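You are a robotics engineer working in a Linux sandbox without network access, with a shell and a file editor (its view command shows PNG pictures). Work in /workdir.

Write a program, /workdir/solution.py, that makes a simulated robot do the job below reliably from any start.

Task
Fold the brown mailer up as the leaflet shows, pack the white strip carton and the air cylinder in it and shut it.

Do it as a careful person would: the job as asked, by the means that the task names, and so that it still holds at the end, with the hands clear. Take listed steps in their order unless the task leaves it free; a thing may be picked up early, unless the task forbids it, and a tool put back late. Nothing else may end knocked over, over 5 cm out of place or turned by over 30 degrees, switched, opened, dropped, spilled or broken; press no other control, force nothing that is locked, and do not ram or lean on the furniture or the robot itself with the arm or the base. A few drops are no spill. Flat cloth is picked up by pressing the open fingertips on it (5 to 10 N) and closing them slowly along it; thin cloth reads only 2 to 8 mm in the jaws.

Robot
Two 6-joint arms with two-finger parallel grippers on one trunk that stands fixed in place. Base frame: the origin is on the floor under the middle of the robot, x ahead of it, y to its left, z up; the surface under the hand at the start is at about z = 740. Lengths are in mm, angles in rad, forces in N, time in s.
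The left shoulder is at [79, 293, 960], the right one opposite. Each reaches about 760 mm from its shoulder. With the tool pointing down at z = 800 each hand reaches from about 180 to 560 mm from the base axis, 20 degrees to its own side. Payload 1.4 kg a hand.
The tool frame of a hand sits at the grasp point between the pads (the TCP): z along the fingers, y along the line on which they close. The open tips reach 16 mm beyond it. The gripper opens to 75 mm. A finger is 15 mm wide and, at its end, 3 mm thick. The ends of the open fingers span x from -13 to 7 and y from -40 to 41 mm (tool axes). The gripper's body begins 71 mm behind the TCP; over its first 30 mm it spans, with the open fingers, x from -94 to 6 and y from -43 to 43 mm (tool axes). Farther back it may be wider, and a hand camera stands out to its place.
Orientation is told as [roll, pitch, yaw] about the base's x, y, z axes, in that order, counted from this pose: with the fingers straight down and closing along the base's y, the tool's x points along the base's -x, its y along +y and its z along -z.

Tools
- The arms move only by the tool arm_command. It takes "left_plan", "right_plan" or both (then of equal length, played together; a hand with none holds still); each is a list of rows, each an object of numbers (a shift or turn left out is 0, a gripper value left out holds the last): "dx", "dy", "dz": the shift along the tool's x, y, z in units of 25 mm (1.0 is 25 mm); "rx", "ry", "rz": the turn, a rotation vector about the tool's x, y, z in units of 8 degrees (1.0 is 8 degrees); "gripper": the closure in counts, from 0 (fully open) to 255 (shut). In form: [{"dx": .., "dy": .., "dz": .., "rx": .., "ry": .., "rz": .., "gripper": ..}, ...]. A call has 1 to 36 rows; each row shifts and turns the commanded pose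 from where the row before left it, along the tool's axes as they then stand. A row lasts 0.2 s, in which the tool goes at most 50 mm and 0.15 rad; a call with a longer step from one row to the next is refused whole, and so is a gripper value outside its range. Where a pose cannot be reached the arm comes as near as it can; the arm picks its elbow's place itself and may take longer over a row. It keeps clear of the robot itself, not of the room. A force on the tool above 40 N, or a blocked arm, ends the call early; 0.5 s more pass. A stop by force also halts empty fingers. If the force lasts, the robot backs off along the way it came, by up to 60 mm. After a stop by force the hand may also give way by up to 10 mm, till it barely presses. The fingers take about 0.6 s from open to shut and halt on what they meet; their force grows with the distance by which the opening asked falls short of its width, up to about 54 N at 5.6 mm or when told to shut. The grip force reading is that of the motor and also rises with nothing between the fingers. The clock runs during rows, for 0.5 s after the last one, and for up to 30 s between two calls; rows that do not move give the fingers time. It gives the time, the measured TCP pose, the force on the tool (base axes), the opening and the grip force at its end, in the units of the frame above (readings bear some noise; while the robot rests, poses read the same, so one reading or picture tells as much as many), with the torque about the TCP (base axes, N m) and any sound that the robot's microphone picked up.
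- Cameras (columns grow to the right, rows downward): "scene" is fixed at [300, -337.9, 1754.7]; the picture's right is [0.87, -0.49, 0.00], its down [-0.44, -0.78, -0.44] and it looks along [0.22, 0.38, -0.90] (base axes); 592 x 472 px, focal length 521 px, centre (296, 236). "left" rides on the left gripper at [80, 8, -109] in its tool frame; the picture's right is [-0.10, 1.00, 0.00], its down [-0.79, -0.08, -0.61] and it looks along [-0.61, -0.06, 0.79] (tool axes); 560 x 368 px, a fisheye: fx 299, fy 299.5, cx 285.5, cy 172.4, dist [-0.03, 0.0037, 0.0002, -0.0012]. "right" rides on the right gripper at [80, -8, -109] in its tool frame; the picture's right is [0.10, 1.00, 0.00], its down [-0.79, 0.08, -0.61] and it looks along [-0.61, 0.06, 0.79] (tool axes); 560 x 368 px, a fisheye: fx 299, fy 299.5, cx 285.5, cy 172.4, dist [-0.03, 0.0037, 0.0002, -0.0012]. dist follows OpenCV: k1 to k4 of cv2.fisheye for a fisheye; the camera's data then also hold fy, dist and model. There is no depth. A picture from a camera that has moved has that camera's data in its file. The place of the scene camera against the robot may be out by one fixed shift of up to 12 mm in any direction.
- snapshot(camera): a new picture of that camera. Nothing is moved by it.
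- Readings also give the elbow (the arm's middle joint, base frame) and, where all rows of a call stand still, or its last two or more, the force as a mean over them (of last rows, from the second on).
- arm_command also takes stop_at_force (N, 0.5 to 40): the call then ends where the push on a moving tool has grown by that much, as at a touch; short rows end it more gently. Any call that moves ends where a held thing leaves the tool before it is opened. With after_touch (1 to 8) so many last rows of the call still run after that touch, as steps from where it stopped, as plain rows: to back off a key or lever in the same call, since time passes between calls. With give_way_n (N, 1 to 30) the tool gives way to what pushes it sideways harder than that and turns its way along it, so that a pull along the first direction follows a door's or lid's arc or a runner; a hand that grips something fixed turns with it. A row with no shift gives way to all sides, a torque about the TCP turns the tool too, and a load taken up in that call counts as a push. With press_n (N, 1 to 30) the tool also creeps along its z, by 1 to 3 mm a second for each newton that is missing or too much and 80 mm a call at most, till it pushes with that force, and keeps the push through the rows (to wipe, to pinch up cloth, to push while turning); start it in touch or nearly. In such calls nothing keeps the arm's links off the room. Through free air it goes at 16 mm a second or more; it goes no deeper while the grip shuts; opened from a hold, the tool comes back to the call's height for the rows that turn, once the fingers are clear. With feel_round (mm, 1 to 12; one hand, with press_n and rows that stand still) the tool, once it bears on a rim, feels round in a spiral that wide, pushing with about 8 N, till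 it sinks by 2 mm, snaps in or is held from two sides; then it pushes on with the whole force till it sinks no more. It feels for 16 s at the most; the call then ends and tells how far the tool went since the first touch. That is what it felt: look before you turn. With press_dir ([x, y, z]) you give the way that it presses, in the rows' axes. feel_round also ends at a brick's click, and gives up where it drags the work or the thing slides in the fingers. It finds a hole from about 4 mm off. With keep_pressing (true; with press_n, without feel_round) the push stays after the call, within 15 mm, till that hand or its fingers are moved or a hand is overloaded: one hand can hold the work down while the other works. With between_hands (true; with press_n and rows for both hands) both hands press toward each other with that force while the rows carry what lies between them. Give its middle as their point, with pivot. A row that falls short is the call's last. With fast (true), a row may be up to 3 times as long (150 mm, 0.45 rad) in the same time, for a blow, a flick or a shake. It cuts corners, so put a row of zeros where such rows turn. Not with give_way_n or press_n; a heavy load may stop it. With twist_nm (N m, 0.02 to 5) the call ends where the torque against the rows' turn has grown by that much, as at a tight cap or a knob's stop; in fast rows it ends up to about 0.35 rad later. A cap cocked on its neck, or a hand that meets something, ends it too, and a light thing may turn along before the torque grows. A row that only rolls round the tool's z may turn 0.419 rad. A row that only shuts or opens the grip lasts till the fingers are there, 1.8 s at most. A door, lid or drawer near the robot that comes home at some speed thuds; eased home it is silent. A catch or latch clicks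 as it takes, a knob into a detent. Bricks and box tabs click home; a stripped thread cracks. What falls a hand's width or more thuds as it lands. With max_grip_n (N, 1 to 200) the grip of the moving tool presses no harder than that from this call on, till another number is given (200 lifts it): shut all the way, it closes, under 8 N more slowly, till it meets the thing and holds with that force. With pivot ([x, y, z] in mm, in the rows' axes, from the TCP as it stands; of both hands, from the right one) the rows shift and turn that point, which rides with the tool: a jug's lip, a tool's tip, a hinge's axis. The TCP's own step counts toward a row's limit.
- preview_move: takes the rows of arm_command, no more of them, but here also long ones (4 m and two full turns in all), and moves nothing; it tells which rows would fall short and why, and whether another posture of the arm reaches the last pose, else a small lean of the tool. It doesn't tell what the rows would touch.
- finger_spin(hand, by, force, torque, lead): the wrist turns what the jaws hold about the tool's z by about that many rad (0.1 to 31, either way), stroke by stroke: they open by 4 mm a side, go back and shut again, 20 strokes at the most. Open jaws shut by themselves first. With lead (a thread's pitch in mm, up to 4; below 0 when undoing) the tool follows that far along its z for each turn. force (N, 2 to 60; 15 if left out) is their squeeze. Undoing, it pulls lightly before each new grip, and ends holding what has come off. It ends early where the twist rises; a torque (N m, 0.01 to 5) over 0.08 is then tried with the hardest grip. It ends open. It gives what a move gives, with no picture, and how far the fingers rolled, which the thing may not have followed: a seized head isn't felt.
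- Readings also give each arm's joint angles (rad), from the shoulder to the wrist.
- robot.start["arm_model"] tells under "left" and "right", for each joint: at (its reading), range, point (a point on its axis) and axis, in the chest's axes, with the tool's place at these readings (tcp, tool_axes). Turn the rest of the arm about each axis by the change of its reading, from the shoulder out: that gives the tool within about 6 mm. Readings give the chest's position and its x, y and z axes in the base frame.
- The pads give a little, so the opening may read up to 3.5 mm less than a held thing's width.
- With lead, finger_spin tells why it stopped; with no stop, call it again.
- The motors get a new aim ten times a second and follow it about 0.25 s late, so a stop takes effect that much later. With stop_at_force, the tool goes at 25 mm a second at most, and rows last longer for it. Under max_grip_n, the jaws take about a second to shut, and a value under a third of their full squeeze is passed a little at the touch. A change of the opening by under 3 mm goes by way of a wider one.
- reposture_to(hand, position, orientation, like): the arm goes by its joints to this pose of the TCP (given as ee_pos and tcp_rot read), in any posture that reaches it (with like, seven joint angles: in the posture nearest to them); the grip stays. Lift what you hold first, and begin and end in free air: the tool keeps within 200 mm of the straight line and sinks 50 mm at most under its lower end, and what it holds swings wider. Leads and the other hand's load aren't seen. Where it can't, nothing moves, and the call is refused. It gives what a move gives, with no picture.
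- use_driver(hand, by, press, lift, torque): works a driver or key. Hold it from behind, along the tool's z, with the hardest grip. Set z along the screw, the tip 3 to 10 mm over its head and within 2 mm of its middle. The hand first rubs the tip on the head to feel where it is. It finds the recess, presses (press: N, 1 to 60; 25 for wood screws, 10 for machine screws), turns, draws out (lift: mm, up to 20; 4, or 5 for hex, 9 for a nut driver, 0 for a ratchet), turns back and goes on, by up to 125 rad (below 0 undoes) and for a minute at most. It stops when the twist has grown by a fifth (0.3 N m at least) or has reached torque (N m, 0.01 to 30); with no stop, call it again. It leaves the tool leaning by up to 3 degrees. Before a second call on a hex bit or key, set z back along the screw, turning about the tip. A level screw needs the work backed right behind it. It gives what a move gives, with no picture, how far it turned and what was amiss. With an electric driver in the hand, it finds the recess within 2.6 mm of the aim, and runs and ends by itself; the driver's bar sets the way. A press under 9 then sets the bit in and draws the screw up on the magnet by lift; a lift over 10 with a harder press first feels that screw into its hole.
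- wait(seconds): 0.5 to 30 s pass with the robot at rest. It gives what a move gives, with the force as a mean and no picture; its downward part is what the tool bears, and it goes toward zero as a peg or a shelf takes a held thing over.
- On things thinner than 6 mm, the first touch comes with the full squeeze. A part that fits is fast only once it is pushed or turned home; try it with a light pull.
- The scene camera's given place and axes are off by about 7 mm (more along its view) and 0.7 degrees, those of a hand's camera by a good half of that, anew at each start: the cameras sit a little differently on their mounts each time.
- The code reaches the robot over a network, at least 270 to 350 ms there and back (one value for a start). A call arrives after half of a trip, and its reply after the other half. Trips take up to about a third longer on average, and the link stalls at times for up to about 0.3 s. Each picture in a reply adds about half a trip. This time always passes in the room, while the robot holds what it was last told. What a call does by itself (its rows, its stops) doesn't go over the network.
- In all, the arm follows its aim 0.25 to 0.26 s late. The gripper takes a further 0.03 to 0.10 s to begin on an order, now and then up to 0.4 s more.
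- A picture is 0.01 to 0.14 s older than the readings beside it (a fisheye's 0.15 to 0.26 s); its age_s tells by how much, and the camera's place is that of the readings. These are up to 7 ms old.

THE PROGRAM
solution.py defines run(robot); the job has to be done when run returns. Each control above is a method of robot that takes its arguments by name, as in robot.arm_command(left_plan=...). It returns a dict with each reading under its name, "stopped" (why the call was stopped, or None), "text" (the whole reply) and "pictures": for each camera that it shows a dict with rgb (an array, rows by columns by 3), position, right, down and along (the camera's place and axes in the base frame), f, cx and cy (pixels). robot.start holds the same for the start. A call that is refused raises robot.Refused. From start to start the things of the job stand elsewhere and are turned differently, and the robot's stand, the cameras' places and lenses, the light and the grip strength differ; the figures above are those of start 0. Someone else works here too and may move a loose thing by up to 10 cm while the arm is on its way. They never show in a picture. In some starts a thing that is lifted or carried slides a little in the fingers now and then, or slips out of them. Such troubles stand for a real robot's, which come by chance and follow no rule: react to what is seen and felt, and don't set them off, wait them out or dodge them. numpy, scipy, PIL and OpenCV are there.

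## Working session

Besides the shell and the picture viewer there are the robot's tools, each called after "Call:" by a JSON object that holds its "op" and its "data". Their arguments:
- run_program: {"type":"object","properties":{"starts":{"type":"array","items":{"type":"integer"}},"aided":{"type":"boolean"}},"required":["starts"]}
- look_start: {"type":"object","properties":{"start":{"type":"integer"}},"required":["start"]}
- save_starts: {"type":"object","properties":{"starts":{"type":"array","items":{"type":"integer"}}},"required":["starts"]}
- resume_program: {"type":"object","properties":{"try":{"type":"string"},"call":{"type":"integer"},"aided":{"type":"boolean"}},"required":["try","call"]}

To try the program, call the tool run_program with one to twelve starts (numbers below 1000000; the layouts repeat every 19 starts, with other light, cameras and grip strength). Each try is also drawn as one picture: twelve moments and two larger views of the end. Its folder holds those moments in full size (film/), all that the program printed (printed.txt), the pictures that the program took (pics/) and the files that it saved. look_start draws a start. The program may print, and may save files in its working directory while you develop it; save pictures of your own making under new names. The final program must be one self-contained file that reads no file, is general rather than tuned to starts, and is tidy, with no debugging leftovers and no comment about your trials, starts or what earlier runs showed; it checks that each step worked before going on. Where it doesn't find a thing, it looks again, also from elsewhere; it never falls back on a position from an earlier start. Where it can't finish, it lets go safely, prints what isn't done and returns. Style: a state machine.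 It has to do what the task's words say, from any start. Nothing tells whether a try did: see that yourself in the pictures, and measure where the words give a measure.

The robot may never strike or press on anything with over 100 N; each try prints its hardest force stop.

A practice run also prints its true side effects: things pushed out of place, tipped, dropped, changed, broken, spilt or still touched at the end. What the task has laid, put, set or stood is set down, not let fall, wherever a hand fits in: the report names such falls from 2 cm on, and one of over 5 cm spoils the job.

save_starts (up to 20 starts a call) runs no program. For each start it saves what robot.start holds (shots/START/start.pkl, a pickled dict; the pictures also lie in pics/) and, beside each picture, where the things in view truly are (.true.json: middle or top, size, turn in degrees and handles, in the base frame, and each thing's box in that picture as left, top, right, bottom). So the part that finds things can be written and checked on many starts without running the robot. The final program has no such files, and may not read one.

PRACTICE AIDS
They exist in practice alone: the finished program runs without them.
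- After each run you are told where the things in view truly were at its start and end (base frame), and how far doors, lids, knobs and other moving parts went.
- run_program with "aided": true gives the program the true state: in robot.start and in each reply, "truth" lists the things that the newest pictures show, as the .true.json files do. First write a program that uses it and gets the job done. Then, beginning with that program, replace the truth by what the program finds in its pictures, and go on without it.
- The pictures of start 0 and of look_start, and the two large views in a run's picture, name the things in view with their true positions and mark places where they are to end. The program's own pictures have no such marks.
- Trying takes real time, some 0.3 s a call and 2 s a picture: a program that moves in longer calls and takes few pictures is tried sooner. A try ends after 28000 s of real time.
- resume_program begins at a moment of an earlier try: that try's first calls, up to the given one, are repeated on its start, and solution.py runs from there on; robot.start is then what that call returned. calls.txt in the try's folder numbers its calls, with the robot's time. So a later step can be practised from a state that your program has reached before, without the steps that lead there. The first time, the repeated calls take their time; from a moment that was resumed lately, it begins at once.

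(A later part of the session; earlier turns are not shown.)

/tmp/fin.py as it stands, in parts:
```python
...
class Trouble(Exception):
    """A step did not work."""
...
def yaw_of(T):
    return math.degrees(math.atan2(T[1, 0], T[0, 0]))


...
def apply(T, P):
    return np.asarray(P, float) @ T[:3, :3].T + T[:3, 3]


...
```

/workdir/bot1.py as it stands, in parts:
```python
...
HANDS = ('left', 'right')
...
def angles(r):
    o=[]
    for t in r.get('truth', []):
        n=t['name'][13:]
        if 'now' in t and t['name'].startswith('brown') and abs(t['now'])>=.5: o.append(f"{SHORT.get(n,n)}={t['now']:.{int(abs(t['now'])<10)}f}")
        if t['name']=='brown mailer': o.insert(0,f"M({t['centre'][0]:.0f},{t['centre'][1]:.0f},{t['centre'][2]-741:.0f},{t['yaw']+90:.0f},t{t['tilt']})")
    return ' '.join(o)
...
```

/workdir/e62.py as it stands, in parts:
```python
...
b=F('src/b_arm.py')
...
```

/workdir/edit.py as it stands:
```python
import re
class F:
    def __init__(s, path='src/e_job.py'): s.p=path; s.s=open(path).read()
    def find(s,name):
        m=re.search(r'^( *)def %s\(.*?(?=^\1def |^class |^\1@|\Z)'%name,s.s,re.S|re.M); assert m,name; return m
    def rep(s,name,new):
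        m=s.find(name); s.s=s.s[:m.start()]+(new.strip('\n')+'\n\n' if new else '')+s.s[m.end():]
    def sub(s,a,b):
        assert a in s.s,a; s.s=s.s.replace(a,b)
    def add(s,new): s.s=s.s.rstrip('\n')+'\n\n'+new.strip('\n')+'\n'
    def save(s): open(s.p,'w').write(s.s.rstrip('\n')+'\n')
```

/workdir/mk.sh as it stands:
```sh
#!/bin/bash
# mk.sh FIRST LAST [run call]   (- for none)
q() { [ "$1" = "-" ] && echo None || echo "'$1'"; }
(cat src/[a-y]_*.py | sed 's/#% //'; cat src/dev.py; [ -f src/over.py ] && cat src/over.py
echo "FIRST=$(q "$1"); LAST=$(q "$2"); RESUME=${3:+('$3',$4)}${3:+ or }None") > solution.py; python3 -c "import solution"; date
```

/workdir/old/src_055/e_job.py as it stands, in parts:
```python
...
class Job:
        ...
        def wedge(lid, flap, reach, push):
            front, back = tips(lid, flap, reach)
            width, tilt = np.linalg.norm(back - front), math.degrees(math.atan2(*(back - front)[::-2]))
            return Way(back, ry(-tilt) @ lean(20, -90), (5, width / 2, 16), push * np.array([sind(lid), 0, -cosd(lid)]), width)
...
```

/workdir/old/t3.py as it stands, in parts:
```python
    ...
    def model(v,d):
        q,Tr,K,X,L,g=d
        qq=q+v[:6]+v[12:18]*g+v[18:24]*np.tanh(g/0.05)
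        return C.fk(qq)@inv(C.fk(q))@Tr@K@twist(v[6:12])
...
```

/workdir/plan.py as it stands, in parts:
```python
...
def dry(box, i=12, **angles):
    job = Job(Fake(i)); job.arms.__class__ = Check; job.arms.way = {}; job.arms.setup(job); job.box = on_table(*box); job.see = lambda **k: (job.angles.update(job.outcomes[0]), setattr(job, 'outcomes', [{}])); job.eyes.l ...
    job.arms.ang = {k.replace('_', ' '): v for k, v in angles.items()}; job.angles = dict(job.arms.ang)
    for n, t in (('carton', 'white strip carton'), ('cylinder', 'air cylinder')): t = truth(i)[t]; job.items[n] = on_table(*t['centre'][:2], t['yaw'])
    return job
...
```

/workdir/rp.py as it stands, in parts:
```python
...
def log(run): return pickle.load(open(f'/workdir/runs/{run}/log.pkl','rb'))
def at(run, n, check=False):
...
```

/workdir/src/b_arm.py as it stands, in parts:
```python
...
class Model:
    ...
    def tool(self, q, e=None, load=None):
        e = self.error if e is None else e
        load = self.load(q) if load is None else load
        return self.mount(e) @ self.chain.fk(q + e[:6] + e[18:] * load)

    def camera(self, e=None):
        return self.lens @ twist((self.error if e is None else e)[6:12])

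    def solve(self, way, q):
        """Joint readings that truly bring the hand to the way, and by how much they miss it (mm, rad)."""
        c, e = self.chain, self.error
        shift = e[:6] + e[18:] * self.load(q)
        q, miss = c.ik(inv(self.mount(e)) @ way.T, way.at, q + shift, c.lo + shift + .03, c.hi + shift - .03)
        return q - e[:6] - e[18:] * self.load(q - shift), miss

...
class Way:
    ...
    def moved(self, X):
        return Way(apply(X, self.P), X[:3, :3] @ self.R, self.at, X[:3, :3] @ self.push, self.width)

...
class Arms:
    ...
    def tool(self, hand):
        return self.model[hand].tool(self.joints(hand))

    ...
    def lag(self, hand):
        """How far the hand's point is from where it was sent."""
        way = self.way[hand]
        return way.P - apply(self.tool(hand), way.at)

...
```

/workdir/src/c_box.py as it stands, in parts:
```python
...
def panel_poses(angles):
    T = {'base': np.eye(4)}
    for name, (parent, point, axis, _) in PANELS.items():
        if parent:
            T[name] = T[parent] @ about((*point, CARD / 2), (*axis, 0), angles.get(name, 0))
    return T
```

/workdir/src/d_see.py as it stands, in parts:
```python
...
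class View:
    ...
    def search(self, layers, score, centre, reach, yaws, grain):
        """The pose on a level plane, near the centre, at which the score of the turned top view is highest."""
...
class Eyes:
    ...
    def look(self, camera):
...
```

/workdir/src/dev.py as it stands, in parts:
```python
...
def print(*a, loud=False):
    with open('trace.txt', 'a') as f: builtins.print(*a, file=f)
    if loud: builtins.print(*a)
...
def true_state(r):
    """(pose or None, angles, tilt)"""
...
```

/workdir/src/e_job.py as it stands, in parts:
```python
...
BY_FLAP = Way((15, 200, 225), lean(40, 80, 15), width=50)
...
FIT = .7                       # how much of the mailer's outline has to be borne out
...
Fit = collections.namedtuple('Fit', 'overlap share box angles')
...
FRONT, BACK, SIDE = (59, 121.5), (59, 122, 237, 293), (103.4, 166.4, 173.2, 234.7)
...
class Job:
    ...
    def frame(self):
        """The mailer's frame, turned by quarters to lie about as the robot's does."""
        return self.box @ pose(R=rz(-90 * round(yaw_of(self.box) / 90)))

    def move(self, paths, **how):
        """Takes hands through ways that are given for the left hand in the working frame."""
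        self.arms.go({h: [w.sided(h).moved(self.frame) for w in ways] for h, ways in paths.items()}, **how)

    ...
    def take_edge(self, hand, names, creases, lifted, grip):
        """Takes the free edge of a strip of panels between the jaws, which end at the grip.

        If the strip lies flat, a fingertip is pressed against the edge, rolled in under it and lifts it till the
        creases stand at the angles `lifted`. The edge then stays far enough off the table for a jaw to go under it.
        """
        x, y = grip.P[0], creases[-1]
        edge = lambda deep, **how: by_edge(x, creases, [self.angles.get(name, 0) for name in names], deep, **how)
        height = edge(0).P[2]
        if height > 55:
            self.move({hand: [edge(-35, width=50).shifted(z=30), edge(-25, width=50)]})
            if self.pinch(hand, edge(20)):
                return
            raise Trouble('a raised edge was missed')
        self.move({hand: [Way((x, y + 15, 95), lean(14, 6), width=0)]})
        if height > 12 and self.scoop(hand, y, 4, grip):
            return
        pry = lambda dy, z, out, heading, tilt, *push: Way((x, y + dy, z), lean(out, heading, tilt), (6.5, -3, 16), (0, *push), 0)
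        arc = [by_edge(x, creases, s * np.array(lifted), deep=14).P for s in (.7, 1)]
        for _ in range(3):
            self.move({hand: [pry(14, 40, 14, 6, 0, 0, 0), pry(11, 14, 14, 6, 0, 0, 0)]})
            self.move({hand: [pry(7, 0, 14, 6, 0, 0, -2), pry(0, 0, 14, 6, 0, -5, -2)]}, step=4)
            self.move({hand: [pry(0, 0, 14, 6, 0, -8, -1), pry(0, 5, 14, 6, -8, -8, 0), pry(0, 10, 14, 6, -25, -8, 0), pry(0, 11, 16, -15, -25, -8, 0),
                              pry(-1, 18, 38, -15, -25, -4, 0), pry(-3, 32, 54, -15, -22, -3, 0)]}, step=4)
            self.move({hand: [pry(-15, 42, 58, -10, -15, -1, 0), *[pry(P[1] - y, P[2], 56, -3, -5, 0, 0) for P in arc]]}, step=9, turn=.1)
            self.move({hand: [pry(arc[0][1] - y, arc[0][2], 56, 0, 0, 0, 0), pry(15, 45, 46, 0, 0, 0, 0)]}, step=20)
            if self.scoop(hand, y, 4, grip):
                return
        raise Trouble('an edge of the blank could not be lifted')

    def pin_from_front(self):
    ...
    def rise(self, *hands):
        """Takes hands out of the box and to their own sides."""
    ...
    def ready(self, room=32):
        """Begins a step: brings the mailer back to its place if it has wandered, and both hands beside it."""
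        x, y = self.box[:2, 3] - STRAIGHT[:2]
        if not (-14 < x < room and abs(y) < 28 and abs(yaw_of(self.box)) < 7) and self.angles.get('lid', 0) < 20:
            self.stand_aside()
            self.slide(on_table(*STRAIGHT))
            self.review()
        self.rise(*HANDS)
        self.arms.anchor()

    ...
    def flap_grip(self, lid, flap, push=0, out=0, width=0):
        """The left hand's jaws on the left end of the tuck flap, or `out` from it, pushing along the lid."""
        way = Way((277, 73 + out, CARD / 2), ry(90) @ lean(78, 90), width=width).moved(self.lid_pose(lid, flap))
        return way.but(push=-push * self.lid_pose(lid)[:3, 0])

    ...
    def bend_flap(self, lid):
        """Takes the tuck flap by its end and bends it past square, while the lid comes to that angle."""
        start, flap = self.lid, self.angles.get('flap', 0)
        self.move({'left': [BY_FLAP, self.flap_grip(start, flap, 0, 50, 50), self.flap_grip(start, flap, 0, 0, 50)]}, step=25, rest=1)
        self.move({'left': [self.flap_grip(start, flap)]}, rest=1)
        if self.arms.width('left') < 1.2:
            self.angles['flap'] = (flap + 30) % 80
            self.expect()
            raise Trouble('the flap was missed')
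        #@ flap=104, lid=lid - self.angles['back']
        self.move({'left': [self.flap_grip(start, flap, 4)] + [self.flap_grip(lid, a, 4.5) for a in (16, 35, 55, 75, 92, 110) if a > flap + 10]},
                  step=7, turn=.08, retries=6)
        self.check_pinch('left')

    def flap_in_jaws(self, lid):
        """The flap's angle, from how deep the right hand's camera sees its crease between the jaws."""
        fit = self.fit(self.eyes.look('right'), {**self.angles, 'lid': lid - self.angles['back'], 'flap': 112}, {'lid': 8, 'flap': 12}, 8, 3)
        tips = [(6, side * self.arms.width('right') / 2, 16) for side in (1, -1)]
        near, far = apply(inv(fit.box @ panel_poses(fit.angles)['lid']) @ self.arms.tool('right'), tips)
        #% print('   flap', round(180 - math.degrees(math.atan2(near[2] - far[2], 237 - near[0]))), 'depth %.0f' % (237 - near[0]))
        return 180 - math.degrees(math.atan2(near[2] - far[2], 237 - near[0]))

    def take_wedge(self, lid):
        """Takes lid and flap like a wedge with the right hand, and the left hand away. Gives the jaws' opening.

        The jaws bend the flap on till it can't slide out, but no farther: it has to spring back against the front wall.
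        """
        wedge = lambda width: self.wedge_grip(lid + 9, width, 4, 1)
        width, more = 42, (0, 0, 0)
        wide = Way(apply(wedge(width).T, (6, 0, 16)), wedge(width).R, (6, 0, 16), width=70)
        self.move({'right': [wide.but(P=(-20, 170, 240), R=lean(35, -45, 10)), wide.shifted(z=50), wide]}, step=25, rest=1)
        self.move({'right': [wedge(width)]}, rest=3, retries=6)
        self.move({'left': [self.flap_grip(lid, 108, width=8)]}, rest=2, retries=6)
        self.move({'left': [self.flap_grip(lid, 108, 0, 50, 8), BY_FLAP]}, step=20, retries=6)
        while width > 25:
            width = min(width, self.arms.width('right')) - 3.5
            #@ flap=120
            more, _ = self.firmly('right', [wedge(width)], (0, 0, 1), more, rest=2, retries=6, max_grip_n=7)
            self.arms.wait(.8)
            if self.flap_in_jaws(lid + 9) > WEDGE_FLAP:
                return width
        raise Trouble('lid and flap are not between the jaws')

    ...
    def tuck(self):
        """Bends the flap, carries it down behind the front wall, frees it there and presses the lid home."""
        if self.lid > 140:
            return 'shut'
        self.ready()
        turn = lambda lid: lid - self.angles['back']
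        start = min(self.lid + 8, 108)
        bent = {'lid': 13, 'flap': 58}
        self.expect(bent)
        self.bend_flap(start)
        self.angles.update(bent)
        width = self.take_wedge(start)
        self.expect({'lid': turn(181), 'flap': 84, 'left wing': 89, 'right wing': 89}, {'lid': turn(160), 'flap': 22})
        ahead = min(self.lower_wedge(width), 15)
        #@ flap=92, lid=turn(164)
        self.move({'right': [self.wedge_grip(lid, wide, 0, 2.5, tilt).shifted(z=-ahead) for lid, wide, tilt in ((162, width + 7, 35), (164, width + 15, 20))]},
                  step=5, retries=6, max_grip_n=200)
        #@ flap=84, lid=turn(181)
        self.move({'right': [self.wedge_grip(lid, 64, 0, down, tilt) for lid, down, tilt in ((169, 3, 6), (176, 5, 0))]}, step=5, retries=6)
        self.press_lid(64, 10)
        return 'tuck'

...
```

```bash
cd /workdir && awk '/def run\(self/{f=1} f{print; n++} n>60{exit}' src/e_job.py; sed -n '1,45p' src/e_job.py
```

```text
# ---------------------------------------------------------------- the job

SIDEWAYS = (340, -55, 90)      # where the mailer lies while its front and back walls are raised
STRAIGHT = (374, 10, 0)        # and where it stands from then on
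COLUMN = 102                   # how far the blank keeps from the robot's axis
WORK_AREA = [(100, -130), (300, -315), (465, -315), (570, -265), (575, -205), (790, -205), (790, 235), (574, 235), (570, 285), (470, 345), (325, 345), (100, 130)]
PARKS = {'carton': (555, -300), 'cylinder': (535, 340)}
STOPOVERS = {'carton': (400, -240), 'cylinder': (400, 280)}
SCANS = [Way((x, y, TABLE + 265), ry(-12) @ aim(heading), width=OPEN)
         for x, y, heading in ((420, 330, 0), (320, 330, 0), (320, 270, 70), (370, 60, 70), (370, 120, 0))]
ASIDE = {'left': Way((300, 410, 1045), aim(0, 22), width=OPEN), 'right': Way((230, -540, 1045), aim(-40, 22), width=OPEN)}
SWINGS = {'left': (0, 30, 60, -30), 'right': (0, -30, 30, 60)}      # how far an arm may swing from there
CLOSE_UP = Way((330, 220, TABLE + 265), ry(-6) @ aim(-62, 19), width=OPEN)
BESIDE = Way((-45, 200, 130), lean(20, 0, 15))
SIDE_VIEW = Way((-20, 200, 110), lean(50, -90), width=OPEN)
BY_FLAP = Way((15, 200, 225), lean(40, 80, 15), width=50)
OVER_LID = [Way((-25, 170, 110), lean(25), width=0), Way((-40, 170, 215), lean(10, 0, 20)), Way((-20, 120, 258), lean(10, 0, 35)), Way((10, 0, 258), lean(20, 0, 35))]
# Where each item is set down in the mailer, and how far forward it may end.
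# It is set down aslant, for the wrist to clear the lid.
PACKING = {'carton': (pose((8, 5, CARD + 4), ry(-10) @ rz(90)), 1), 'cylinder': (pose((-18, 0, CARD + 1.5), ry(-5) @ rz(90)), -48)}
WEDGE = 28                     # how far from the flap's crease a jaw bears on the lid
WEDGE_FLAP = 113               # the flap's angle from which on it stays between the jaws
WEDGE_TILT = 115               # the lid's angle at which that hand is upright
SKID = 6                       # how far the mailer slides back while its flap is bent
MATCH = .72                    # how well an item's print has to be matched
MATCH_INSIDE = .55             # the same in the shade of the mailer's walls
FIT = .7                       # how much of the mailer's outline has to be borne out
CLEARLY = 70                   # how many more pixels a less likely outcome has to explain
PINCH = 0.3                    # the opening to ask for on card
VISITS = 10                    # how often a state is entered at most
STATES = ['survey', 'clear_table', 'turn_blank', 'crease_back', 'crease_front', 'back_wall', 'front_wall', 'turn_back',
          'ears right', 'ears left', 'square', 'crease_side left', 'roll_side left', 'crease_side right', 'roll_side right',
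          'pack carton', 'pack cylinder', 'wing left', 'wing right', 'tuck', 'shut']
Fit = collections.namedtuple('Fit', 'overlap share box angles')
Hold = collections.namedtuple('Hold', 'cost lookout grip end goal')
FRONT, BACK, SIDE = (59, 121.5), (59, 122, 237, 293), (103.4, 166.4, 173.2, 234.7)


def on_wall(x, hinge, angle, r, R, push=0, off=3, **rest):
    """The fingertip on the outside of a wall that stands at that angle on the crease y = hinge."""
    along = np.array([0, cosd(angle), sind(angle)])
    out = np.array([0, sind(angle), -cosd(angle)])
    return Way((x, hinge, CARD / 2) + r * along + off * out, R, push=-push * out, **rest)
```

```bash
cd /workdir && cat > pr.py <<'E'
import glob,re,collections
rows=[]
for f in sorted(glob.glob('runs/06[2-9]_start*/trace.txt')+glob.glob('runs/07*_start*/trace.txt')):
    L=open(f).read().split('\n'); st=''
    for i,l in enumerate(L):
        if l.startswith('=='): st=' '.join(l.split()[2:-2])
        if 'take_edge' in l and re.search(r'[lr]\(-?\d+,-?\d+,-?0\)d',l):
            g=lambda s:(tuple(map(int,re.search(r'd\((.*?)\)',s).group(1).split(','))),tuple(map(int,re.search(r'F\((.*?)\)',s).group(1).split(','))))
            try: a,b,c=g(L[i-1]),g(l),g(L[i+1])
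            except: continue
            m=re.search(r'([lr])\((-?\d+),(-?\d+)',l); h=m.group(1); x,y=int(m.group(2)),int(m.group(3))
            k=0 if abs(x)>abs(y) else 1; s=1 if (x,y)[k]>0 else -1
            ok=bool(re.search(r'(lid|Li|Ri|Lo|Ro|B)=\d\d',L[i+2]))
            rows.append((st[:12],h,ok,s*b[0][k],b[0][2],s*b[1][k],b[1][2],a[0][2],s*c[0][k],c[0][2],f[5:17]))
print(len(rows),sum(r[2] for r in rows))
for key in sorted({r[:2] for r in rows}):
    R=[r for r in rows if r[:2]==key]
    print(key,len(R),sum(r[2] for r in R))
    print('  ok  ',' '.join('%d/%d'%(r[3],r[4]) for r in R if r[2]))
    print('  fail',' '.join('%d/%d(%s)'%(r[3],r[4],r[-1][-3:]) for r in R if not r[2]))
E
python3 pr.py; awk '/def work\(self|def do\(self|def attempt/{f=1} f{print; n++} n>50{exit}' src/e_job.py; cat src/tail.txt; grep -n "VISITS" src/*.py
```

```text
273 153
('crease_back', 'l') 74 68
  ok   -2/1 -3/2 -3/2 -3/2 -4/2 -4/2 -3/1 -3/0 -1/1 -3/1 -3/1 -3/1 -3/1 -3/1 -4/1 -2/1 -4/2 -4/1 -2/2 -5/2 -4/2 -3/2 -6/1 -2/1 -3/2 -3/2 -4/1 -3/1 -3/1 -2/1 -3/1 -2/3 -4/2 -4/2 -5/2 -4/1 -4/2 -2/2 -2/2 -2/1 -3/1 -4/2 -3/2 -3/1 -2/2 -3/2 -6/3 -5/2 -7/2 -4/2 -1/2 -3/1 -3/1 -3/2 -3/2 -3/2 -2/2 -2/3 -2/1 -3/0 -3/3 -3/2 -3/2 -3/2 -3/2 -3/1 -4/1 -3/1
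  fail -5/4(126) -5/3(133) -14/4(184) -19/5(184) -4/1(184) -4/1(184)
('crease_side ', 'l') 100 36
  ok   -3/0 -4/2 -5/2 -3/2 -4/2 -4/2 -4/1 -4/2 -5/2 -5/2 -4/1 -4/3 -6/2 -3/0 -4/2 -4/2 -4/1 -3/3 -7/2 -5/1 -3/1 -2/1 -5/2 -5/1 -5/1 -4/2 -7/3 -4/1 -3/1 -4/2 -6/2 -3/1 -5/0 -4/1 -4/1 -4/1
  fail -2/1(105) -4/2(114) -5/2(115) -5/2(116) -4/2(117) -4/2(119) -5/2(121) -4/1(123) -2/1(124) -3/2(125) -9/5(126) -3/1(105) -4/1(128) -5/1(129) -3/2(131) -4/1(133) -6/2(137) -6/1(139) -6/1(141) -7/1(146) -3/0(105) -4/1(132) -5/2(148) -5/1(148) -4/1(149) -3/2(151) -3/2(152) -4/2(154) -6/2(156) -6/1(155) -4/1(157) -6/1(158) -3/1(160) -3/1(162) -4/1(164) -4/1(168) -5/1(174) -3/1(161) -4/2(163) -5/2(176) -4/2(177) -4/1(180) -4/1(182) -4/2(185) -6/1(186) -4/2(163) -4/2(179) -3/1(183) -20/5(184) -5/1(184) -20/4(184) -19/4(184) -21/5(184) -21/4(184) -5/0(184) -5/0(184) -4/2(187) -3/1(189) -4/2(190) -4/2(190) -4/2(191) -4/1(192) -5/1(193) -3/2(197)
('crease_side ', 'r') 99 49
  ok   -7/2 -4/2 -4/2 -5/2 -3/3 -3/2 -5/1 -5/0 -4/1 -4/0 -4/2 -8/2 -3/2 -4/2 -3/1 -6/2 -4/2 -4/1 -3/1 -4/2 -5/1 -4/3 -4/2 -4/2 -5/0 -5/1 -2/3 -3/2 -5/0 -5/2 -5/2 -2/2 -5/0 -3/2 -5/1 -6/1 -3/2 -4/2 -5/1 -6/2 -2/2 -5/1 -3/1 -3/1 -4/0 -5/1 -4/1 -5/0 -3/3
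  fail -6/2(105) -4/1(116) -4/1(117) -3/1(119) -4/1(124) -5/1(125) -5/1(128) -2/2(129) -4/2(131) -3/1(133) -6/2(134) -4/0(137) -3/2(139) -3/1(105) -4/1(132) -5/1(147) -3/1(149) -4/1(149) -4/2(150) -3/2(152) -5/0(154) -5/1(156) -4/2(157) -2/2(158) -6/1(160) -4/1(162) -5/2(165) -4/1(168) -4/1(168) -5/2(161) -5/1(163) -5/1(175) -4/1(176) -6/1(177) -4/2(181) -4/1(182) -4/1(185) -5/2(163) -4/1(179) -4/1(179) -3/1(183) -4/2(187) -3/1(188) -4/1(189) -5/1(189) -4/1(190) -4/2(191) -4/0(192) -5/2(197) -7/1(197)
    def work(self):
        """Runs the states. After trouble the hands let go, the mailer is looked at and the state is tried again."""
        state, upset = 'survey', False
        faults = (Trouble, self.arms.robot.Refused, ValueError, IndexError, StopIteration, cv2.error)
        while state != 'done' and self.visits[state] < VISITS:
            self.visits[state] += 1
            try:
                if upset:
                    self.let_go()
                    if state != 'survey':
                        self.outcomes.reverse()
                        self.see(shift=20, turn=8)
                state, upset = self.step(state), False
            except faults as trouble:
                print(f'{state}: {trouble}')
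                upset = True
        try:
            self.stand_aside() if state == 'done' else self.let_go()
        except faults as trouble:
            print(f'The hands may not be clear: {trouble}')
        print('The mailer is packed and shut.' if state == 'done' else 'Not done: ' + ', '.join(STATES[STATES.index(state):]))

    def step(self, state):
        name, *what = state.split()
        return getattr(self, name)(*what)

    @property
    def frame(self):
        """The mailer's frame, turned by quarters to lie about as the robot's does."""
        return self.box @ pose(R=rz(-90 * round(yaw_of(self.box) / 90)))

    def move(self, paths, **how):
        """Takes hands through ways that are given for the left hand in the working frame."""
        self.arms.go({h: [w.sided(h).moved(self.frame) for w in ways] for h, ways in paths.items()}, **how)

    def press(self, hand, way, force=16, drag=0):
        self.arms.press(hand, way.but(push=(0, drag, -force)).sided(hand).moved(self.frame))

    def firmly(self, hand, ways, axes=(1, 1, 1), more=(0, 0, 0), **how):
        """Takes a hand through ways one by one, and makes up for how far it is held back along the axes.

        Gives what it adds to the ways by then, and how far the hand still is from the last one.
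        """
        for way in ways:
            self.move({hand: [way.shifted(*more)]}, **how)
            short = self.arms.lag(hand) @ self.frame[:3, :3] * (1, SIGN[hand], 1) - more
            more = np.clip(more + .7 * short * axes, -20, 20)
        return more, short

    def here(self, hand):
        return self.arms.way[hand].moved(inv(self.frame)).sided(hand)


def run(robot):
    Job(robot).work()
src/e_job.py:32:VISITS = 10                    # how often a state is entered at most
src/e_job.py:96:        while state != 'done' and self.visits[state] < VISITS:
```

```bash
cd /workdir && sed -i "s/ok=bool(re.search.*/ok=any('pinch' in s for s in L[i+2:i+8]) and not any('scoop:8' in s for s in L[i+2:i+10])/" pr.py && sed -i "s/'%d\/%d'%(r\[3\],r\[4\])/'%d\/%d|%d,%d'%(r[3],r[4],r[8],r[9])/; s/'%d\/%d(%s)'%(r\[3\],r\[4\],/'%d\/%d|%d,%d(%s)'%(r[3],r[4],r[8],r[9],/" pr.py && python3 pr.py | cut -c1-900; cat p11.py | head -40; grep -n "def settle" -A32 src/d_see.py
```

```text
273 197
('crease_back', 'l') 74 67
  ok   -2/1|3,-1 -3/2|2,-2 -3/2|2,-1 -3/2|1,-1 -4/2|1,-1 -4/2|1,0 -3/1|0,-1 -3/0|2,-1 -1/1|4,-2 -3/1|1,-1 -3/1|2,-2 -3/1|2,-1 -3/1|1,-2 -3/1|2,-1 -4/1|0,-1 -2/1|4,-2 -4/2|1,0 -4/1|1,-1 -2/2|3,-2 -5/2|1,-1 -4/2|1,-2 -3/2|0,1 -6/1|-1,0 -2/1|2,0 -3/2|1,0 -3/2|2,-1 -4/1|2,-1 -3/1|1,0 -3/1|3,-2 -2/1|3,-2 -3/1|2,-1 -2/3|3,-1 -4/2|1,-1 -4/2|1,-2 -5/2|0,0 -4/1|2,-1 -4/2|2,-1 -2/2|-1,0 -2/2|2,-2 -2/1|4,-3 -3/1|2,-3 -4/2|2,-1 -3/2|2,-1 -3/1|1,-1 -2/2|2,-3 -3/2|2,-1 -6/3|-1,0 -7/2|-8,3 -4/2|2,-1 -1/2|2,-3 -3/1|2,0 -3/1|2,0 -3/2|2,-1 -3/2|0,-1 -3/2|1,0 -2/2|3,-1 -2/3|3,1 -2/1|3,-2 -3/0|2,-1 -3/3|0,1 -3/2|2,-2 -3/2|1,-1 -3/2|3,-1 -3/2|1,-1 -3/1|0,-1 -4/1|1,-2 -3/1|2,-2
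  fail -5/4|-11,6(126) -5/3|-12,6(133) -5/2|2,-1(176) -14/4|-11,6(184) -19/5|-12,5(184) -4/1|-12,7(184) -4/1|-10,6(184)
('crease_side ', 'l') 100 65
  ok   -3/0|0,3 -4/2|-12,6 -5/2|-12,6 -5/2|-11,5 -4/2|-2,1 -5/2|-1,2 -5/2|-13,6 -4/1|-12,5 -3/2|-2,3 -4/2|-3,3 -4/2|1,0 -4/1|0,2 -4/2|-2,2 -5/2|-3,1 -5/2|-1,0 -3/2|-12,6 -4/1|-3,2 -4/3|0,0 -6/2|-3,1 -6/1|-12,6 -6/1|-12,6 -7/1|-12,6 -3/0|0,2 -4/1|-12,6 -4/2|0,0 -5/1|-12,5 -4/1|-12,6 -4/2|0,0 -3/2|-13,6 -4/1|-2,1 -3/3|0,2 -4/2|-11,5 -6/2|-12,5 -6/1|-12,5 -4/1|-12,5 -7/2|-5,3 -5/1|-4,2 -3/1|0,1 -2/1|0,2 -4/1|-12,6 -5/2|-1,1 -4/1|-12,4 -5/1|-3,3 -5/1|-3,2 -4/2|-2,2 -7/3|-3,1 -5/2|-11,4 -4/2|-12,6 -4/1|-3,3 -3/1|1,2 -4/2|-1,2 -4/2|-12,6 -6/2|-3,1 -4/2|-13,5 -4/2|-13,5 -3/1|0,1 -5/0|-5,3 -4/2|-12,5 -4/1|0,1 -4/1|-3,2 -4/2|-11,7 -4/2|-11,7 -4/1|-12,6 -5/1|-12,7 -4/1|-3,3
  fail -2/1|-12,7(105) -4/2|-12,5(117) -4/2|-12,7(119) -2/1|-13,5(124) -3/2|-13,7(125) -9/5|-13,6(126) -3/1|-11,6(105) -4/1|-12,6(128) -5/1|-12,6(129) -4/1|-12,5(133) -6/2|-13,6(137) -3/0|-12,7(105) -5/2|-12,6(148) -3/2|-12,5(152) -6/1|-12,7(158) -3/1|-12,6(160) -3/1|-12,5(162) -5/1|-12,6(174) -3/1|-12,6(161) -4/2|-12,5(163) -4/1|-12,6(180) -4/1|-11,4(182) -6/1|-12,5(186) -3/1|-12,6(183) -20/5|-11,8(184) -5/1|-10,6(184) -20/4|-10,7(184) -19/4|-11,5(184) -21/5|-11,8(184) -21/4|-11,6(184) -5/0|-12,6(184) -5/0|-11,5(184) -3/1|-11,6(189) -4/2|-10,6(190) -3/2|-13,5(197)
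('crease_side ', 'r') 99 65
  ok   -7/2|-5,4 -4/2|0,1 -4/2|-12,7 -4/1|-13,5 -5/2|-2,0 -3/1|-11,6 -3/3|-2,2 -3/2|0,2 -5/1|-1,0 -5/0|-2,2 -4/0|-1,1 -4/2|-1,2 -8/2|-7,5 -3/2|0,2 -4/2|-1,2 -4/2|-12,5 -3/1|-3,4 -6/2|-4,2 -4/0|-12,5 -4/2|-2,1 -4/1|-4,3 -3/1|-1,2 -4/2|-3,2 -4/1|-12,6 -5/1|-3,2 -4/3|0,2 -4/1|-12,6 -4/2|-11,6 -4/2|-3,1 -3/2|-12,5 -4/2|-1,2 -5/0|-4,3 -5/1|-3,2 -2/3|1,0 -4/2|-12,4 -3/2|-1,1 -5/0|-3,2 -5/2|-2,2 -5/2|-3,3 -2/2|1,0 -5/2|-13,6 -5/0|-2,2 -3/2|0,2 -5/1|-3,3 -6/1|-2,2 -5/1|-12,5 -4/1|-12,6 -6/1|-12,6 -3/2|1,2 -4/2|-2,2 -5/1|-1,1 -6/2|-5,3 -2/2|1,1 -5/2|-13,6 -5/1|-2,3 -3/1|-1,3 -3/1|-1,2 -4/0|-2,2 -3/1|-11,4 -5/1|-3,4 -4/1|-13,6 -4/1|-1,2 -5/0|-5,2 -3/3|0,1 -7/1|-12,7
  fail -6/2|-12,7(105) -4/1|-11,5(117) -4/1|-11,5(124) -5/1|-12,6(125) -4/1|-12,4(126) -5/1|-13,6(128) -2/2|-11,6(129) -3/1|-12,5(133) -6/2|-13,5(134) -3/2|-12,5(139) -3/1|-12,6(105) -5/1|-12,6(147) -3/1|-13,6(149) -5/0|-13,6(154) -5/1|-12,5(156) -2/2|-12,6(158) -6/1|-12,5(160) -4/1|-12,6(162) -4/1|-11,6(168) -4/1|-13,6(168) -5/2|-12,6(161) -5/1|-11,6(163) -4/2|-11,5(181) -4/1|-12,5(182) -4/1|-13,5(185) -4/1|-13,5(179) -4/1|-14,5(179) -3/1|-14,6(183) -4/2|-13,6(187) -4/1|-12,5(189) -5/1|-12,6(189) -4/2|-13,6(191) -4/0|-12,5(192) -5/2|-13,6(197)
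from rp import *
A={'front':84,'back':84,'lid':6,**{f'{h} {p}':a for h in HANDS for p,a in (('outer',90),('top',80),('inner',100),('front ear',90),('back ear',90))}}
for name,x,y,yaw in (('cylinder',621,228,60),('cylinder',675,192,24),('carton',640,-200,-40)):
    j=dry((395,10,0)); j.angles=dict(A); j.arms.ang=dict(A); j.arms.quiet=True; j.rise(*HANDS); j.arms.quiet=False; j.arms.obs=[]
    j.find=lambda n: j.stand_aside()
    j.arms.fake_width={'right':45,'left':32}; j.items[name]=on_table(x,y,yaw); j.look_at=lambda name,*a,**k: j.items[name]
    print('#',name,x,y,yaw)
    try: j.pack(name); print(j.box[:2,3],j.items[name][:2,3]); j.pack(name); print(j.box[:2,3],j.items[name][:2,3])
    except Trouble as t: print(t)
200:def settle(views, state, size, coarse=True):
201-    """Fits the mailer to the views. state(u) is its pose and its angles, for u within about 1 of zero.
202-
203-    Gives u, its covariance, and the share of the visible outline that the picture bears out.
204-    """
205-    u = np.zeros(size)
206-    if coarse:
207-        def overlap(v):
208-            return sum((view.card * view.cover(*state(v))).sum() for view in views) - 15 * v @ v
209-        best = overlap(u)
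210-        for step in (1, .5, .25, .12):
211-            for _ in range(6):
212-                before = best
213-                for change in np.vstack([np.eye(size), -np.eye(size)]) * step:
214-                    value = overlap(u + change)
215-                    if value > best:
216-                        best, u = value, u + change
217-                if best == before:
218-                    break
219-    for reach in (10, 6, 4, 3):
220-        found = [(view, *view.edges(*state(u), reach)) for view in views]
221-        def misfit(v):
222-            box, angles = state(v)
223-            return np.concatenate([((view.pixels(placed(box, angles, panels, points)) - uv) * normal).sum(1)
224-                                   for view, panels, points, uv, normal in found])
225-        for _ in range(3):
226-            r = misfit(u)
227-            J = np.array([misfit(u + d) - r for d in 1e-3 * np.eye(size)]).T / 1e-3
228-            weight = .5 / (1 + (r / (reach / 4)) ** 2)
229-            covariance = np.linalg.inv(J.T * weight @ J + np.eye(size))
230-            u = u - covariance @ (J.T * weight @ r + u)
231-    visible = sum((np.abs(sample(view.card, (uv + 3 * normal)[None])) > .5).sum() for view in views
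232-                  for _, _, uv, normal in [view.rim(*state(u))] if len(uv))
```

```bash
cd /workdir && cp -r src old/src_067b && grep -n "def __init__" -A12 src/e_job.py | tail -14 && cat > ed1.py <<'E'
from edit import F
f=F('src/e_job.py')
f.sub('''        for _ in range(3):
            self.move({hand: [pry(14, 40, 14, 6, 0, 0, 0), pry(11, 14, 14, 6, 0, 0, 0)]})
            self.move({hand: [pry(7, 0, 14, 6, 0, 0, -2), pry(0, 0, 14, 6, 0, -5, -2)]}, step=4)
            self.move({hand: [pry(0, 0, 14, 6, 0, -8, -1), pry(0, 5, 14, 6, -8, -8, 0), pry(0, 10, 14, 6, -25, -8, 0), pry(0, 11, 16, -15, -25, -8, 0),
''','''        for _ in range(3):
            down = self.bearing[hand]
            self.move({hand: [pry(14, 40, 14, 6, 0, 0, 0), pry(11, 14, 14, 6, 0, 0, 0)]})
            self.move({hand: [pry(7, 0, 14, 6, 0, 0, -down), pry(0, 0, 14, 6, 0, -5, -down)]}, step=4)
            too_high = self.arms.lag(hand)[2] > 2.5
            self.move({hand: [pry(0, 0, 14, 6, 0, -8, 1 - down), pry(0, 5, 14, 6, -8, -8, 2 - down), pry(0, 10, 14, 6, -25, -8, 0), pry(0, 11, 16, -15, -25, -8, 0),
''')
f.sub('''                return
        raise Trouble('an edge of the blank could not be lifted')''','''                return
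            self.bearing[hand] = min(down + too_high, 4)
        raise Trouble('an edge of the blank could not be lifted')''')
f.sub('''    def flap_in_jaws(self, lid):
        """The flap's angle, from how deep the right hand's camera sees its crease between the jaws."""
        fit = self.fit(self.eyes.look('right'), {**self.angles, 'lid': lid - self.angles['back'], 'flap': 112}, {'lid': 8, 'flap': 12}, 8, 3)
''','''    def see_flap(self, lid, flap):
        """Fits lid and flap to a picture of the right hand's camera. They stand at these angles or have slumped."""
        view = self.eyes.look('right')
        guesses = [{**self.angles, 'lid': lid + slump - self.angles['back'], 'flap': flap - 1.5 * slump} for slump in (0, 6, 12)]
        return max((self.fit(view, angles, {'lid': 8, 'flap': 12}, 8, 3) for angles in guesses), key=lambda fit: fit.overlap)

    def finish_bend(self, lid):
        """Bends the held flap on while it is seen to fall short. Gives the angle that the hand is led to by then."""
        bend = BEND
        for _ in range(2):
            fit = self.see_flap(lid + 9, 102)
            if fit.share < FIT - .12 or fit.angles['flap'] > 99.5:
                break
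            bend += min(.6 * (104 - fit.angles['flap']), 8)
            self.move({'left': [self.flap_grip(lid, bend, 4)]}, turn=.08, rest=1, retries=6)
        return bend

    def flap_in_jaws(self, lid):
        """The flap's angle, from how deep the right hand's camera sees its crease between the jaws."""
        fit = self.see_flap(lid, 112)
''')
f.sub("(16, 35, 55, 75, 92, 110)","(16, 35, 55, 75, 92, BEND)")
f.sub('''        self.move({'right': [wedge(width)]}, rest=3, retries=6)
        self.move({'left': [self.flap_grip(lid, 108, width=8)]}, rest=2, retries=6)
        self.move({'left': [self.flap_grip(lid, 108, 0, 50, 8), BY_FLAP]}, step=20, retries=6)
''','''        bend = self.finish_bend(lid)
        self.move({'right': [wedge(width)]}, rest=3, retries=6)
        self.move({'left': [self.flap_grip(lid, bend - 2, width=8)]}, rest=2, retries=6)
        self.move({'left': [self.flap_grip(lid, bend - 2, 0, 50, 8), BY_FLAP]}, step=20, retries=6)
''')
f.sub("start = min(self.lid + 8, 108)","start = min(self.lid + 8, 102)")
f.sub("WEDGE = 28 ","BEND = 110                     # how far the left hand turns the tuck flap\nWEDGE = 28 ")
f.sub('''        if not (-14 < x < room and abs(y) < 28 and abs(yaw_of(self.box)) < 7) and self.angles.get('lid', 0) < 20:
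''','''        overhung = apply(panel_poses(self.angles)['flap'], (BACK[-1], 0, 0))[0] < -12
        if not (overhung or -14 < x < room and abs(y) < 28 and abs(yaw_of(self.box)) < 7):
''')
f.save()
E
python3 ed1.py; cat rp.py | head -50; cat tk.py | head -30; grep -n "def panel_poses" -A14 src/c_box.py; grep -n "def lid(" -A4 src/e_job.py
```

```text
86:    def __init__(self, robot):
87-        self.arms = Arms(robot)
88-        self.eyes = Eyes(self.arms)
89-        self.box, self.angles, self.items, self.outcomes = np.eye(4), {}, {}, [{}]
90-        self.visits = collections.Counter()
91-
92-    def work(self):
93-        """Runs the states. After trouble the hands let go, the mailer is looked at and the state is tried again."""
94-        state, upset = 'survey', False
95-        faults = (Trouble, self.arms.robot.Refused, ValueError, IndexError, StopIteration, cv2.error)
96-        while state != 'done' and self.visits[state] < VISITS:
97-            self.visits[state] += 1
98-            try:
"""replay helpers: a Job as it stood at a logged call"""
from plan import *
import solution as SOL, functools
@functools.lru_cache(3)
def log(run): return pickle.load(open(f'/workdir/runs/{run}/log.pkl','rb'))
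def at(run, n, check=False):
    L=log(run); tag,r,info=L[n]
    class R(Fake):
        def __init__(s): s.start=L[0][1]; s.r=dict(r); s.r['stopped']=None; s.r['text']=''
        def snapshot(s,camera): return s.r
    job=Job(R()); a=job.arms; a.reading=job.arms.robot.r
    for h in HANDS: a.model[h].error=info['err'][h].copy(); a.sync(h)
    job.eyes.scene=info['scene']; job.box=info['box'].copy(); job.angles=dict(info['angles'])
    if check:
        a.__class__=Check; err={h:a.model[h].error for h in HANDS}; a.setup(job); a.ang=dict(job.angles)
        for h in HANDS: a.model[h].error=err[h]; a.w[h]=r[h+'_width']
    return job
def clutter(run):
    L=log(run); k=next(k for k,l in enumerate(L) if l[0].startswith('snap') and 'scene' in l[1]['pictures']); c=next(l[2] for l in L[1:] if l[2]['G'] is not None)
    j=at(run,k); j.eyes.scene=c['scene']; v=j.eyes.look('scene')
    return cv2.dilate(((v.card > 0) > cv2.dilate(v.cover(c['box'], {}), np.ones((9, 9)))).astype(np.uint8), np.ones((5, 5))) > 0
"""compact tuck table"""
from rp import *
import glob
for d in sorted(glob.glob(f'runs/{sys.argv[1]}_start*')):
    L=log(d[5:]); A={}; o=[]; M=None
    for tag,r,info in L:
        m,a,t=SOL.true_state(r); A.update(a); M=m if m is not None else M
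        if tag.startswith('go') and re.search('bend_flap:1|take_wedg:(6|10)|lower_wed|tuck:|press_lid:5',tag) and not r.get('stopped'):
            o.append('%s%.0f/%.0f'%(tag.split()[2][0],A.get('back',0)+A.get('lid',0),A.get('flap',0)))
    print(d[-2:],*o,'| end B%.0f lid%.0f flap%.0f'%(A['back'],A['lid'],A['flap']), 'w%.0f %.0f'%(A['left wing'],A['right wing']))
42:def panel_poses(angles):
43-    T = {'base': np.eye(4)}
44-    for name, (parent, point, axis, _) in PANELS.items():
45-        if parent:
46-            T[name] = T[parent] @ about((*point, CARD / 2), (*axis, 0), angles.get(name, 0))
47-    return T
973:    def lid(self):
974-        """How far the lid has turned from flat, together with the back wall."""
975-        return self.angles['back'] + self.angles.get('lid', 0)
976-
977-    def lid_pose(self, lid, flap=None):
```

```bash
cd /workdir && python3 - <<'E'
from edit import F
f=F('src/e_job.py')
f.sub('''        self.visits = collections.Counter()
''','''        self.visits = collections.Counter()
        self.bearing = dict.fromkeys(HANDS, 2)      # how hard a prying fingertip bears on the table
''')
f.sub("(BACK[-1], 0, 0))[0] < -12","(BACK[-1], 0, 0))[0] < -8")
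f.save()
E
./mk.sh - - && cat > p12.py <<'E'
from rp import *
import time
A={'front':84,'back':87,'lid':6,'left wing':86,'right wing':86,**{f'{h} {p}':a for h in HANDS for p,a in (('outer',90),('top',80),('inner',100),('front ear',90),('back ear',90))}}
for x,extra in ((365,{}),(390,{}),(406,{}),(416,{'lid':13,'flap':58}),(428,{'lid':13,'flap':58})):
    j=dry((x,10,0)); j.angles={**A,**extra}; j.arms.ang=dict(j.angles); j.arms.quiet=True; j.rise(*HANDS); j.arms.quiet=False; j.arms.obs=[]
    j.see_flap=lambda lid,flap: SOL.Fit(0,1,j.box,{'flap':93}); j.flap_in_jaws=lambda lid:120; j.review=lambda *a,**k:None
    print('#',x)
    try: j.tuck()
    except Trouble as t: print(t)
E
python3 p12.py 2>&1 | cut -c1-170 | grep -i "#\|finish\|take_w\|bend_f\|short\|reach" | head -80
cat > p13.py <<'E'
from rp import *
import time
for run,ns in (('067_start183',(410,416,422,450)),('067_start163',(548,551,555)),('067_start189',(400,406)),('067_start179',(415,419,422))):
  for n in ns:
    j=at(run,n); j.arms.robot.compare=lambda *a:None
    A={}
    for l in log(run)[:n+1]: A.update(SOL.true_state(l[1])[1])
    t=time.time(); f=j.see_flap(110,112); g=j.see_flap(110,102)
    print(run,n,'true %.0f/%.0f'%(A['lid'],A['flap']),*['%.2f %.0f/%.0f'%(f.share,f.angles['lid'],f.angles['flap']) for f in (f,g)],'%.1fs'%(time.time()-t)); j.flap_in_jaws(110)
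E
python3 p13.py
```

```text
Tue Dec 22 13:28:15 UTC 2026
# 365
 1   9.0 bend_flap:3  l-q6=0.12 l-jump=0.37
 2  10.3 bend_flap:4  l-q6=0.12
 3  17.2 bend_flap:10 MISS left (0, 7) l-q4=0.03
 5  23.2 finish_be:8  MISS left (0, 8) l-q4=0.03
 6  24.7 finish_be:8  MISS left (0, 9) l-q4=0.03
 7  26.6 take_wedg:10 r-box=-1(finger-/lid)
 8  28.1 take_wedg:11 r-box=-1(finger-/lid) MISS left (0, 9) l-q4=0.03
 9  33.4 take_wedg:12 r-box=-1(finger-/lid) MISS left (0, 9) l-q4=0.03 l-jump=0.31
10  34.9 take_wedg:16 r-box=-1(finger-/lid)
# 390
 1   9.0 bend_flap:3  l-q6=0.14 l-jump=0.35
 2  10.3 bend_flap:4  l-q6=0.14
 3  17.2 bend_flap:10 MISS left (0, 6) l-q4=0.03
 5  23.2 finish_be:8  MISS left (0, 7) l-q4=0.03
 6  24.7 finish_be:8  MISS left (0, 8) l-q4=0.03
 7  26.6 take_wedg:10 r-box=-1(finger-/lid)
 8  28.1 take_wedg:11 r-box=-1(finger-/lid) MISS left (0, 8) l-q4=0.03
 9  33.4 take_wedg:12 r-box=-1(finger-/lid) MISS left (0, 8) l-q4=0.03 l-jump=0.31
10  34.9 take_wedg:16 r-box=-1(finger-/lid)
# 406
11  37.6 bend_flap:3  l-q6=0.13 l-jump=0.37
12  38.9 bend_flap:4  l-q6=0.13
13  45.8 bend_flap:10 MISS left (0, 7) l-q4=0.03
15  51.8 finish_be:8  MISS left (0, 8) l-q4=0.03
16  53.3 finish_be:8  MISS left (0, 9) l-q4=0.03
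17  55.2 take_wedg:10 r-box=-1(finger-/lid)
18  56.7 take_wedg:11 r-box=-1(finger-/lid) MISS left (0, 8) l-q4=0.03
19  62.0 take_wedg:12 r-box=-1(finger-/lid) MISS left (0, 8) l-q4=0.03 l-jump=0.32
20  63.5 take_wedg:16 r-box=-1(finger-/lid)
# 416
 1   9.8 bend_flap:3  l-q5=0.12 l-jump=0.45
 3  14.8 bend_flap:10 MISS left (0, 6) l-q4=0.03
 5  20.8 finish_be:8  MISS left (0, 7) l-q4=0.03
 6  22.3 finish_be:8  MISS left (0, 8) l-q4=0.03
 7  24.2 take_wedg:10 r-box=-1(finger-/lid)
 8  25.7 take_wedg:11 r-box=-1(finger-/lid) MISS left (0, 7) l-q4=0.03
 9  31.0 take_wedg:12 r-box=-1(finger-/lid) MISS left (0, 8) l-q4=0.03
10  32.5 take_wedg:16 r-box=-1(finger-/lid)
# 428
 1   9.8 bend_flap:3  l-q5=0.13 l-jump=0.44
 3  14.8 bend_flap:10 MISS left (0, 5) l-q4=0.03
 5  20.8 finish_be:8  MISS left (0, 6) l-q4=0.03
 6  22.3 finish_be:8  MISS left (0, 7) l-q4=0.03
 7  24.2 take_wedg:10 r-box=-1(finger-/lid)
 8  25.7 take_wedg:11 r-box=-1(finger-/lid) MISS left (0, 7) l-q4=0.03
 9  31.0 take_wedg:12 r-box=-1(finger-/lid) MISS left (0, 8) l-q4=0.03
10  32.5 take_wedg:16 r-box=-1(finger-/lid)
067_start183 410 true 31/92 0.87 31/93 0.87 31/93 2.4s
067_start183 416 true 37/92 0.83 38/93 0.84 38/93 2.8s
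067_start183 422 true 37/85 0.89 40/87 0.89 39/87 2.7s
067_start183 450 true 40/90 0.85 40/91 0.87 40/91 2.5s
067_start163 548 true 24/106 0.70 26/108 0.69 26/108 2.2s
067_start163 551 true 24/114 0.87 30/115 0.87 30/115 2.4s
067_start163 555 true 20/126 0.80 19/127 0.71 20/103 2.9s
067_start189 400 true 24/110 0.84 23/110 0.82 23/110 2.3s
067_start189 406 true 18/123 0.70 17/126 0.63 18/124 2.8s
067_start179 415 true 27/105 0.80 28/103 0.78 28/103 2.1s
067_start179 419 true 25/103 0.77 28/105 0.76 28/105 2.5s
067_start179 422 true 26/110 0.79 33/113 0.77 30/113 2.5s
```

```bash
cd /workdir && grep -n "MISS" -B12 plan.py | head -50; grep -n "def solve\|def reach\|def ik\|def fk\|def pose_of\|def forward" -A3 src/b_arm.py | head -40
```

```text
128-            for h, p in P.items():
129-                s.way[h], s.q[h], s.asked[h] = p[k]; qs[h].append(s.q[h])
130-                if s.way[h].width is not None: s.w[h] = s.way[h].width
131-            f = (k + 1) / n; ang = {x: a0.get(x, 0) + f * (a1[x] - a0.get(x, 0)) for x in a1}; M = blend(M0, M1, f)
132-            if s.quiet or (k % 2 and k < n - 1): continue
133-            report({h: parts(h, s.q[h], s.w[h]) for h in HANDS}, boxparts(M, ang), worst, s.obs)
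134-            C = {h: parts(h, s.model[h].chain.ik(s.asked[h], TIP, s.q[h], -9, 9)[0], s.w[h]) for h in HANDS}
135-            worst['cam-cam'] = min(worst.get('cam-cam', (999,)), *[(round(apply(s.asked[h], HAND_CORNERS)[:, 0].min()), h) for h in HANDS])
136-            worst['cmd'] = min(worst.get('cmd', (99,)), nearest(C['left'], C['right']))
137-        s.ang = a1; s.robot.r['time_s'] += (n + rest) * .2 + .9
138-        s.frames.append((tag, dict(s.q), dict(s.w), M1, a1))
139-        if s.quiet: return
140:        out = worst_text(worst) + ['MISS %s %s' % x for x in s.miss.items()]
42:    def fk(self, q):
43-        return self.frames(q)[0]
44-
45:    def ik(self, T, at, q, lo, hi):
46-        """Joint angles for a pose, and what is left over (mm, rad). At a joint's end the point `at` counts most."""
47-        q, goal = np.clip(q, lo, hi), apply(T, at)
48-        for _ in range(40):
--
91:    def solve(self, way, q):
92-        """Joint readings that truly bring the hand to the way, and by how much they miss it (mm, rad)."""
93-        c, e = self.chain, self.error
94-        shift = e[:6] + e[18:] * self.load(q)
--
182:    def reaches(self, hand, way, margin=0, elbow=.55):
183-        """Whether the hand gets there with travel left in each joint, a bent elbow, and clear of the shoulders."""
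184-        model = self.model[hand]
185-        q, miss = model.solve(way, EASY_JOINTS)
```

```bash
cd /workdir && cat > p14.py <<'E'
from rp import *
for run,n in (('067_start183',403),('067_start184',508),('067_start188',401),('067_start193',384),('066_start181',401),('067_start163',541)):
    j=at(run,n); m=j.arms.model['left']; q=j.arms.q['left']; print(run,np.round(q,2), 'lid',round(j.lid))
    ang=lambda T,a,w: a+math.degrees(Rotation.from_matrix(j.frame[:3,:3].T@T[:3,:3]@w.R.T).as_rotvec()@(0,-1,0))
    w=j.flap_grip(101,110); print('  now', round(ang(j.arms.tool('left'),110,w)), np.degrees(Rotation.from_matrix(j.frame[:3,:3].T@j.arms.tool('left')[:3,:3]@w.R.T).as_rotvec()).round())
    for a in (92,110,116,122,126):
        w=j.flap_grip(101,a); q2,miss=m.solve(w.moved(j.frame),q)
        j.arms.reading['left_joint angles']=list(q2)
        T=m.true(q2) if hasattr(m,'true') else m.tool(q2)
        print('  ',a,round(ang(T,a,w)),end='')
    print()
E
sed -n 66,104p src/b_arm.py; grep -n "^from\|^import" src/a_geo.py src/head.txt; python3 p14.py
```

```text
    """Where a hand and its camera truly are for given joint readings."""

    def __init__(self, start, hand):
        self.chain = Chain(start['arm_model'][hand], np.array(start['chest position']))
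        self.lens = inv(read_pose(start, hand)) @ cam_pose(start['pictures'][hand])
        self.root = pose(self.chain.points[0])
        self.error = ERROR_MEAN.copy()

    def load(self, q):
        F, points, axes = self.chain.frames(q)
        centres = np.vstack([(points[1:5] + points[2:6]) / 2, apply(F, [-35, 0, -85])])
        return np.array([np.cross(centres[max(j - 1, 0):] - points[j], LINK_WEIGHTS[max(j - 1, 0):]).sum(0) @ axes[j]
                         for j in range(6)])

    def mount(self, e):
        return self.root @ twist(e[12:18]) @ inv(self.root)

    def tool(self, q, e=None, load=None):
        e = self.error if e is None else e
        load = self.load(q) if load is None else load
        return self.mount(e) @ self.chain.fk(q + e[:6] + e[18:] * load)

    def camera(self, e=None):
        return self.lens @ twist((self.error if e is None else e)[6:12])

    def solve(self, way, q):
        """Joint readings that truly bring the hand to the way, and by how much they miss it (mm, rad)."""
        c, e = self.chain, self.error
        shift = e[:6] + e[18:] * self.load(q)
        q, miss = c.ik(inv(self.mount(e)) @ way.T, way.at, q + shift, c.lo + shift + .03, c.hi + shift - .03)
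        return q - e[:6] - e[18:] * self.load(q - shift), miss

    def command(self, way, q):
        """The pose to ask for so that the soft arm comes to the way and pushes there as it says."""
        q, miss = self.solve(way, q)
        F, points, axes = self.chain.frames(q)
        torque = np.cross(axes, apply(F, way.at) - points) @ way.push / 1000
        return q, self.chain.fk(q + torque * GIVE), miss

src/a_geo.py:1:import collections
src/a_geo.py:2:import contextlib
src/a_geo.py:3:import functools
src/a_geo.py:4:import itertools
src/a_geo.py:5:import math
src/a_geo.py:6:import re
src/a_geo.py:8:import cv2
src/a_geo.py:9:import numpy as np
src/a_geo.py:10:from scipy import ndimage
src/a_geo.py:11:from scipy.optimize import least_squares
067_start183 [ 0.1  0.8  2.4 -1.4  0.3  1.1] lid 93Traceback (most recent call last):
  File "/workdir/p14.py", line 5, in <module>
    w=j.flap_grip(101,110); print('  now', round(ang(j.arms.tool('left'),110,w)), np.degrees(Rotation.from_matrix(j.frame[:3,:3].T@j.arms.tool('left')[:3,:3]@w.R.T).as_rotvec()).round())
                                                 ~~~^^^^^^^^^^^^^^^^^^^^^^^^^^^
  File "/workdir/p14.py", line 4, in <lambda>
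    ang=lambda T,a,w: a+math.degrees(Rotation.from_matrix(j.frame[:3,:3].T@T[:3,:3]@w.R.T).as_rotvec()@(0,-1,0))
                                     ^^^^^^^^
NameError: name 'Rotation' is not defined
```

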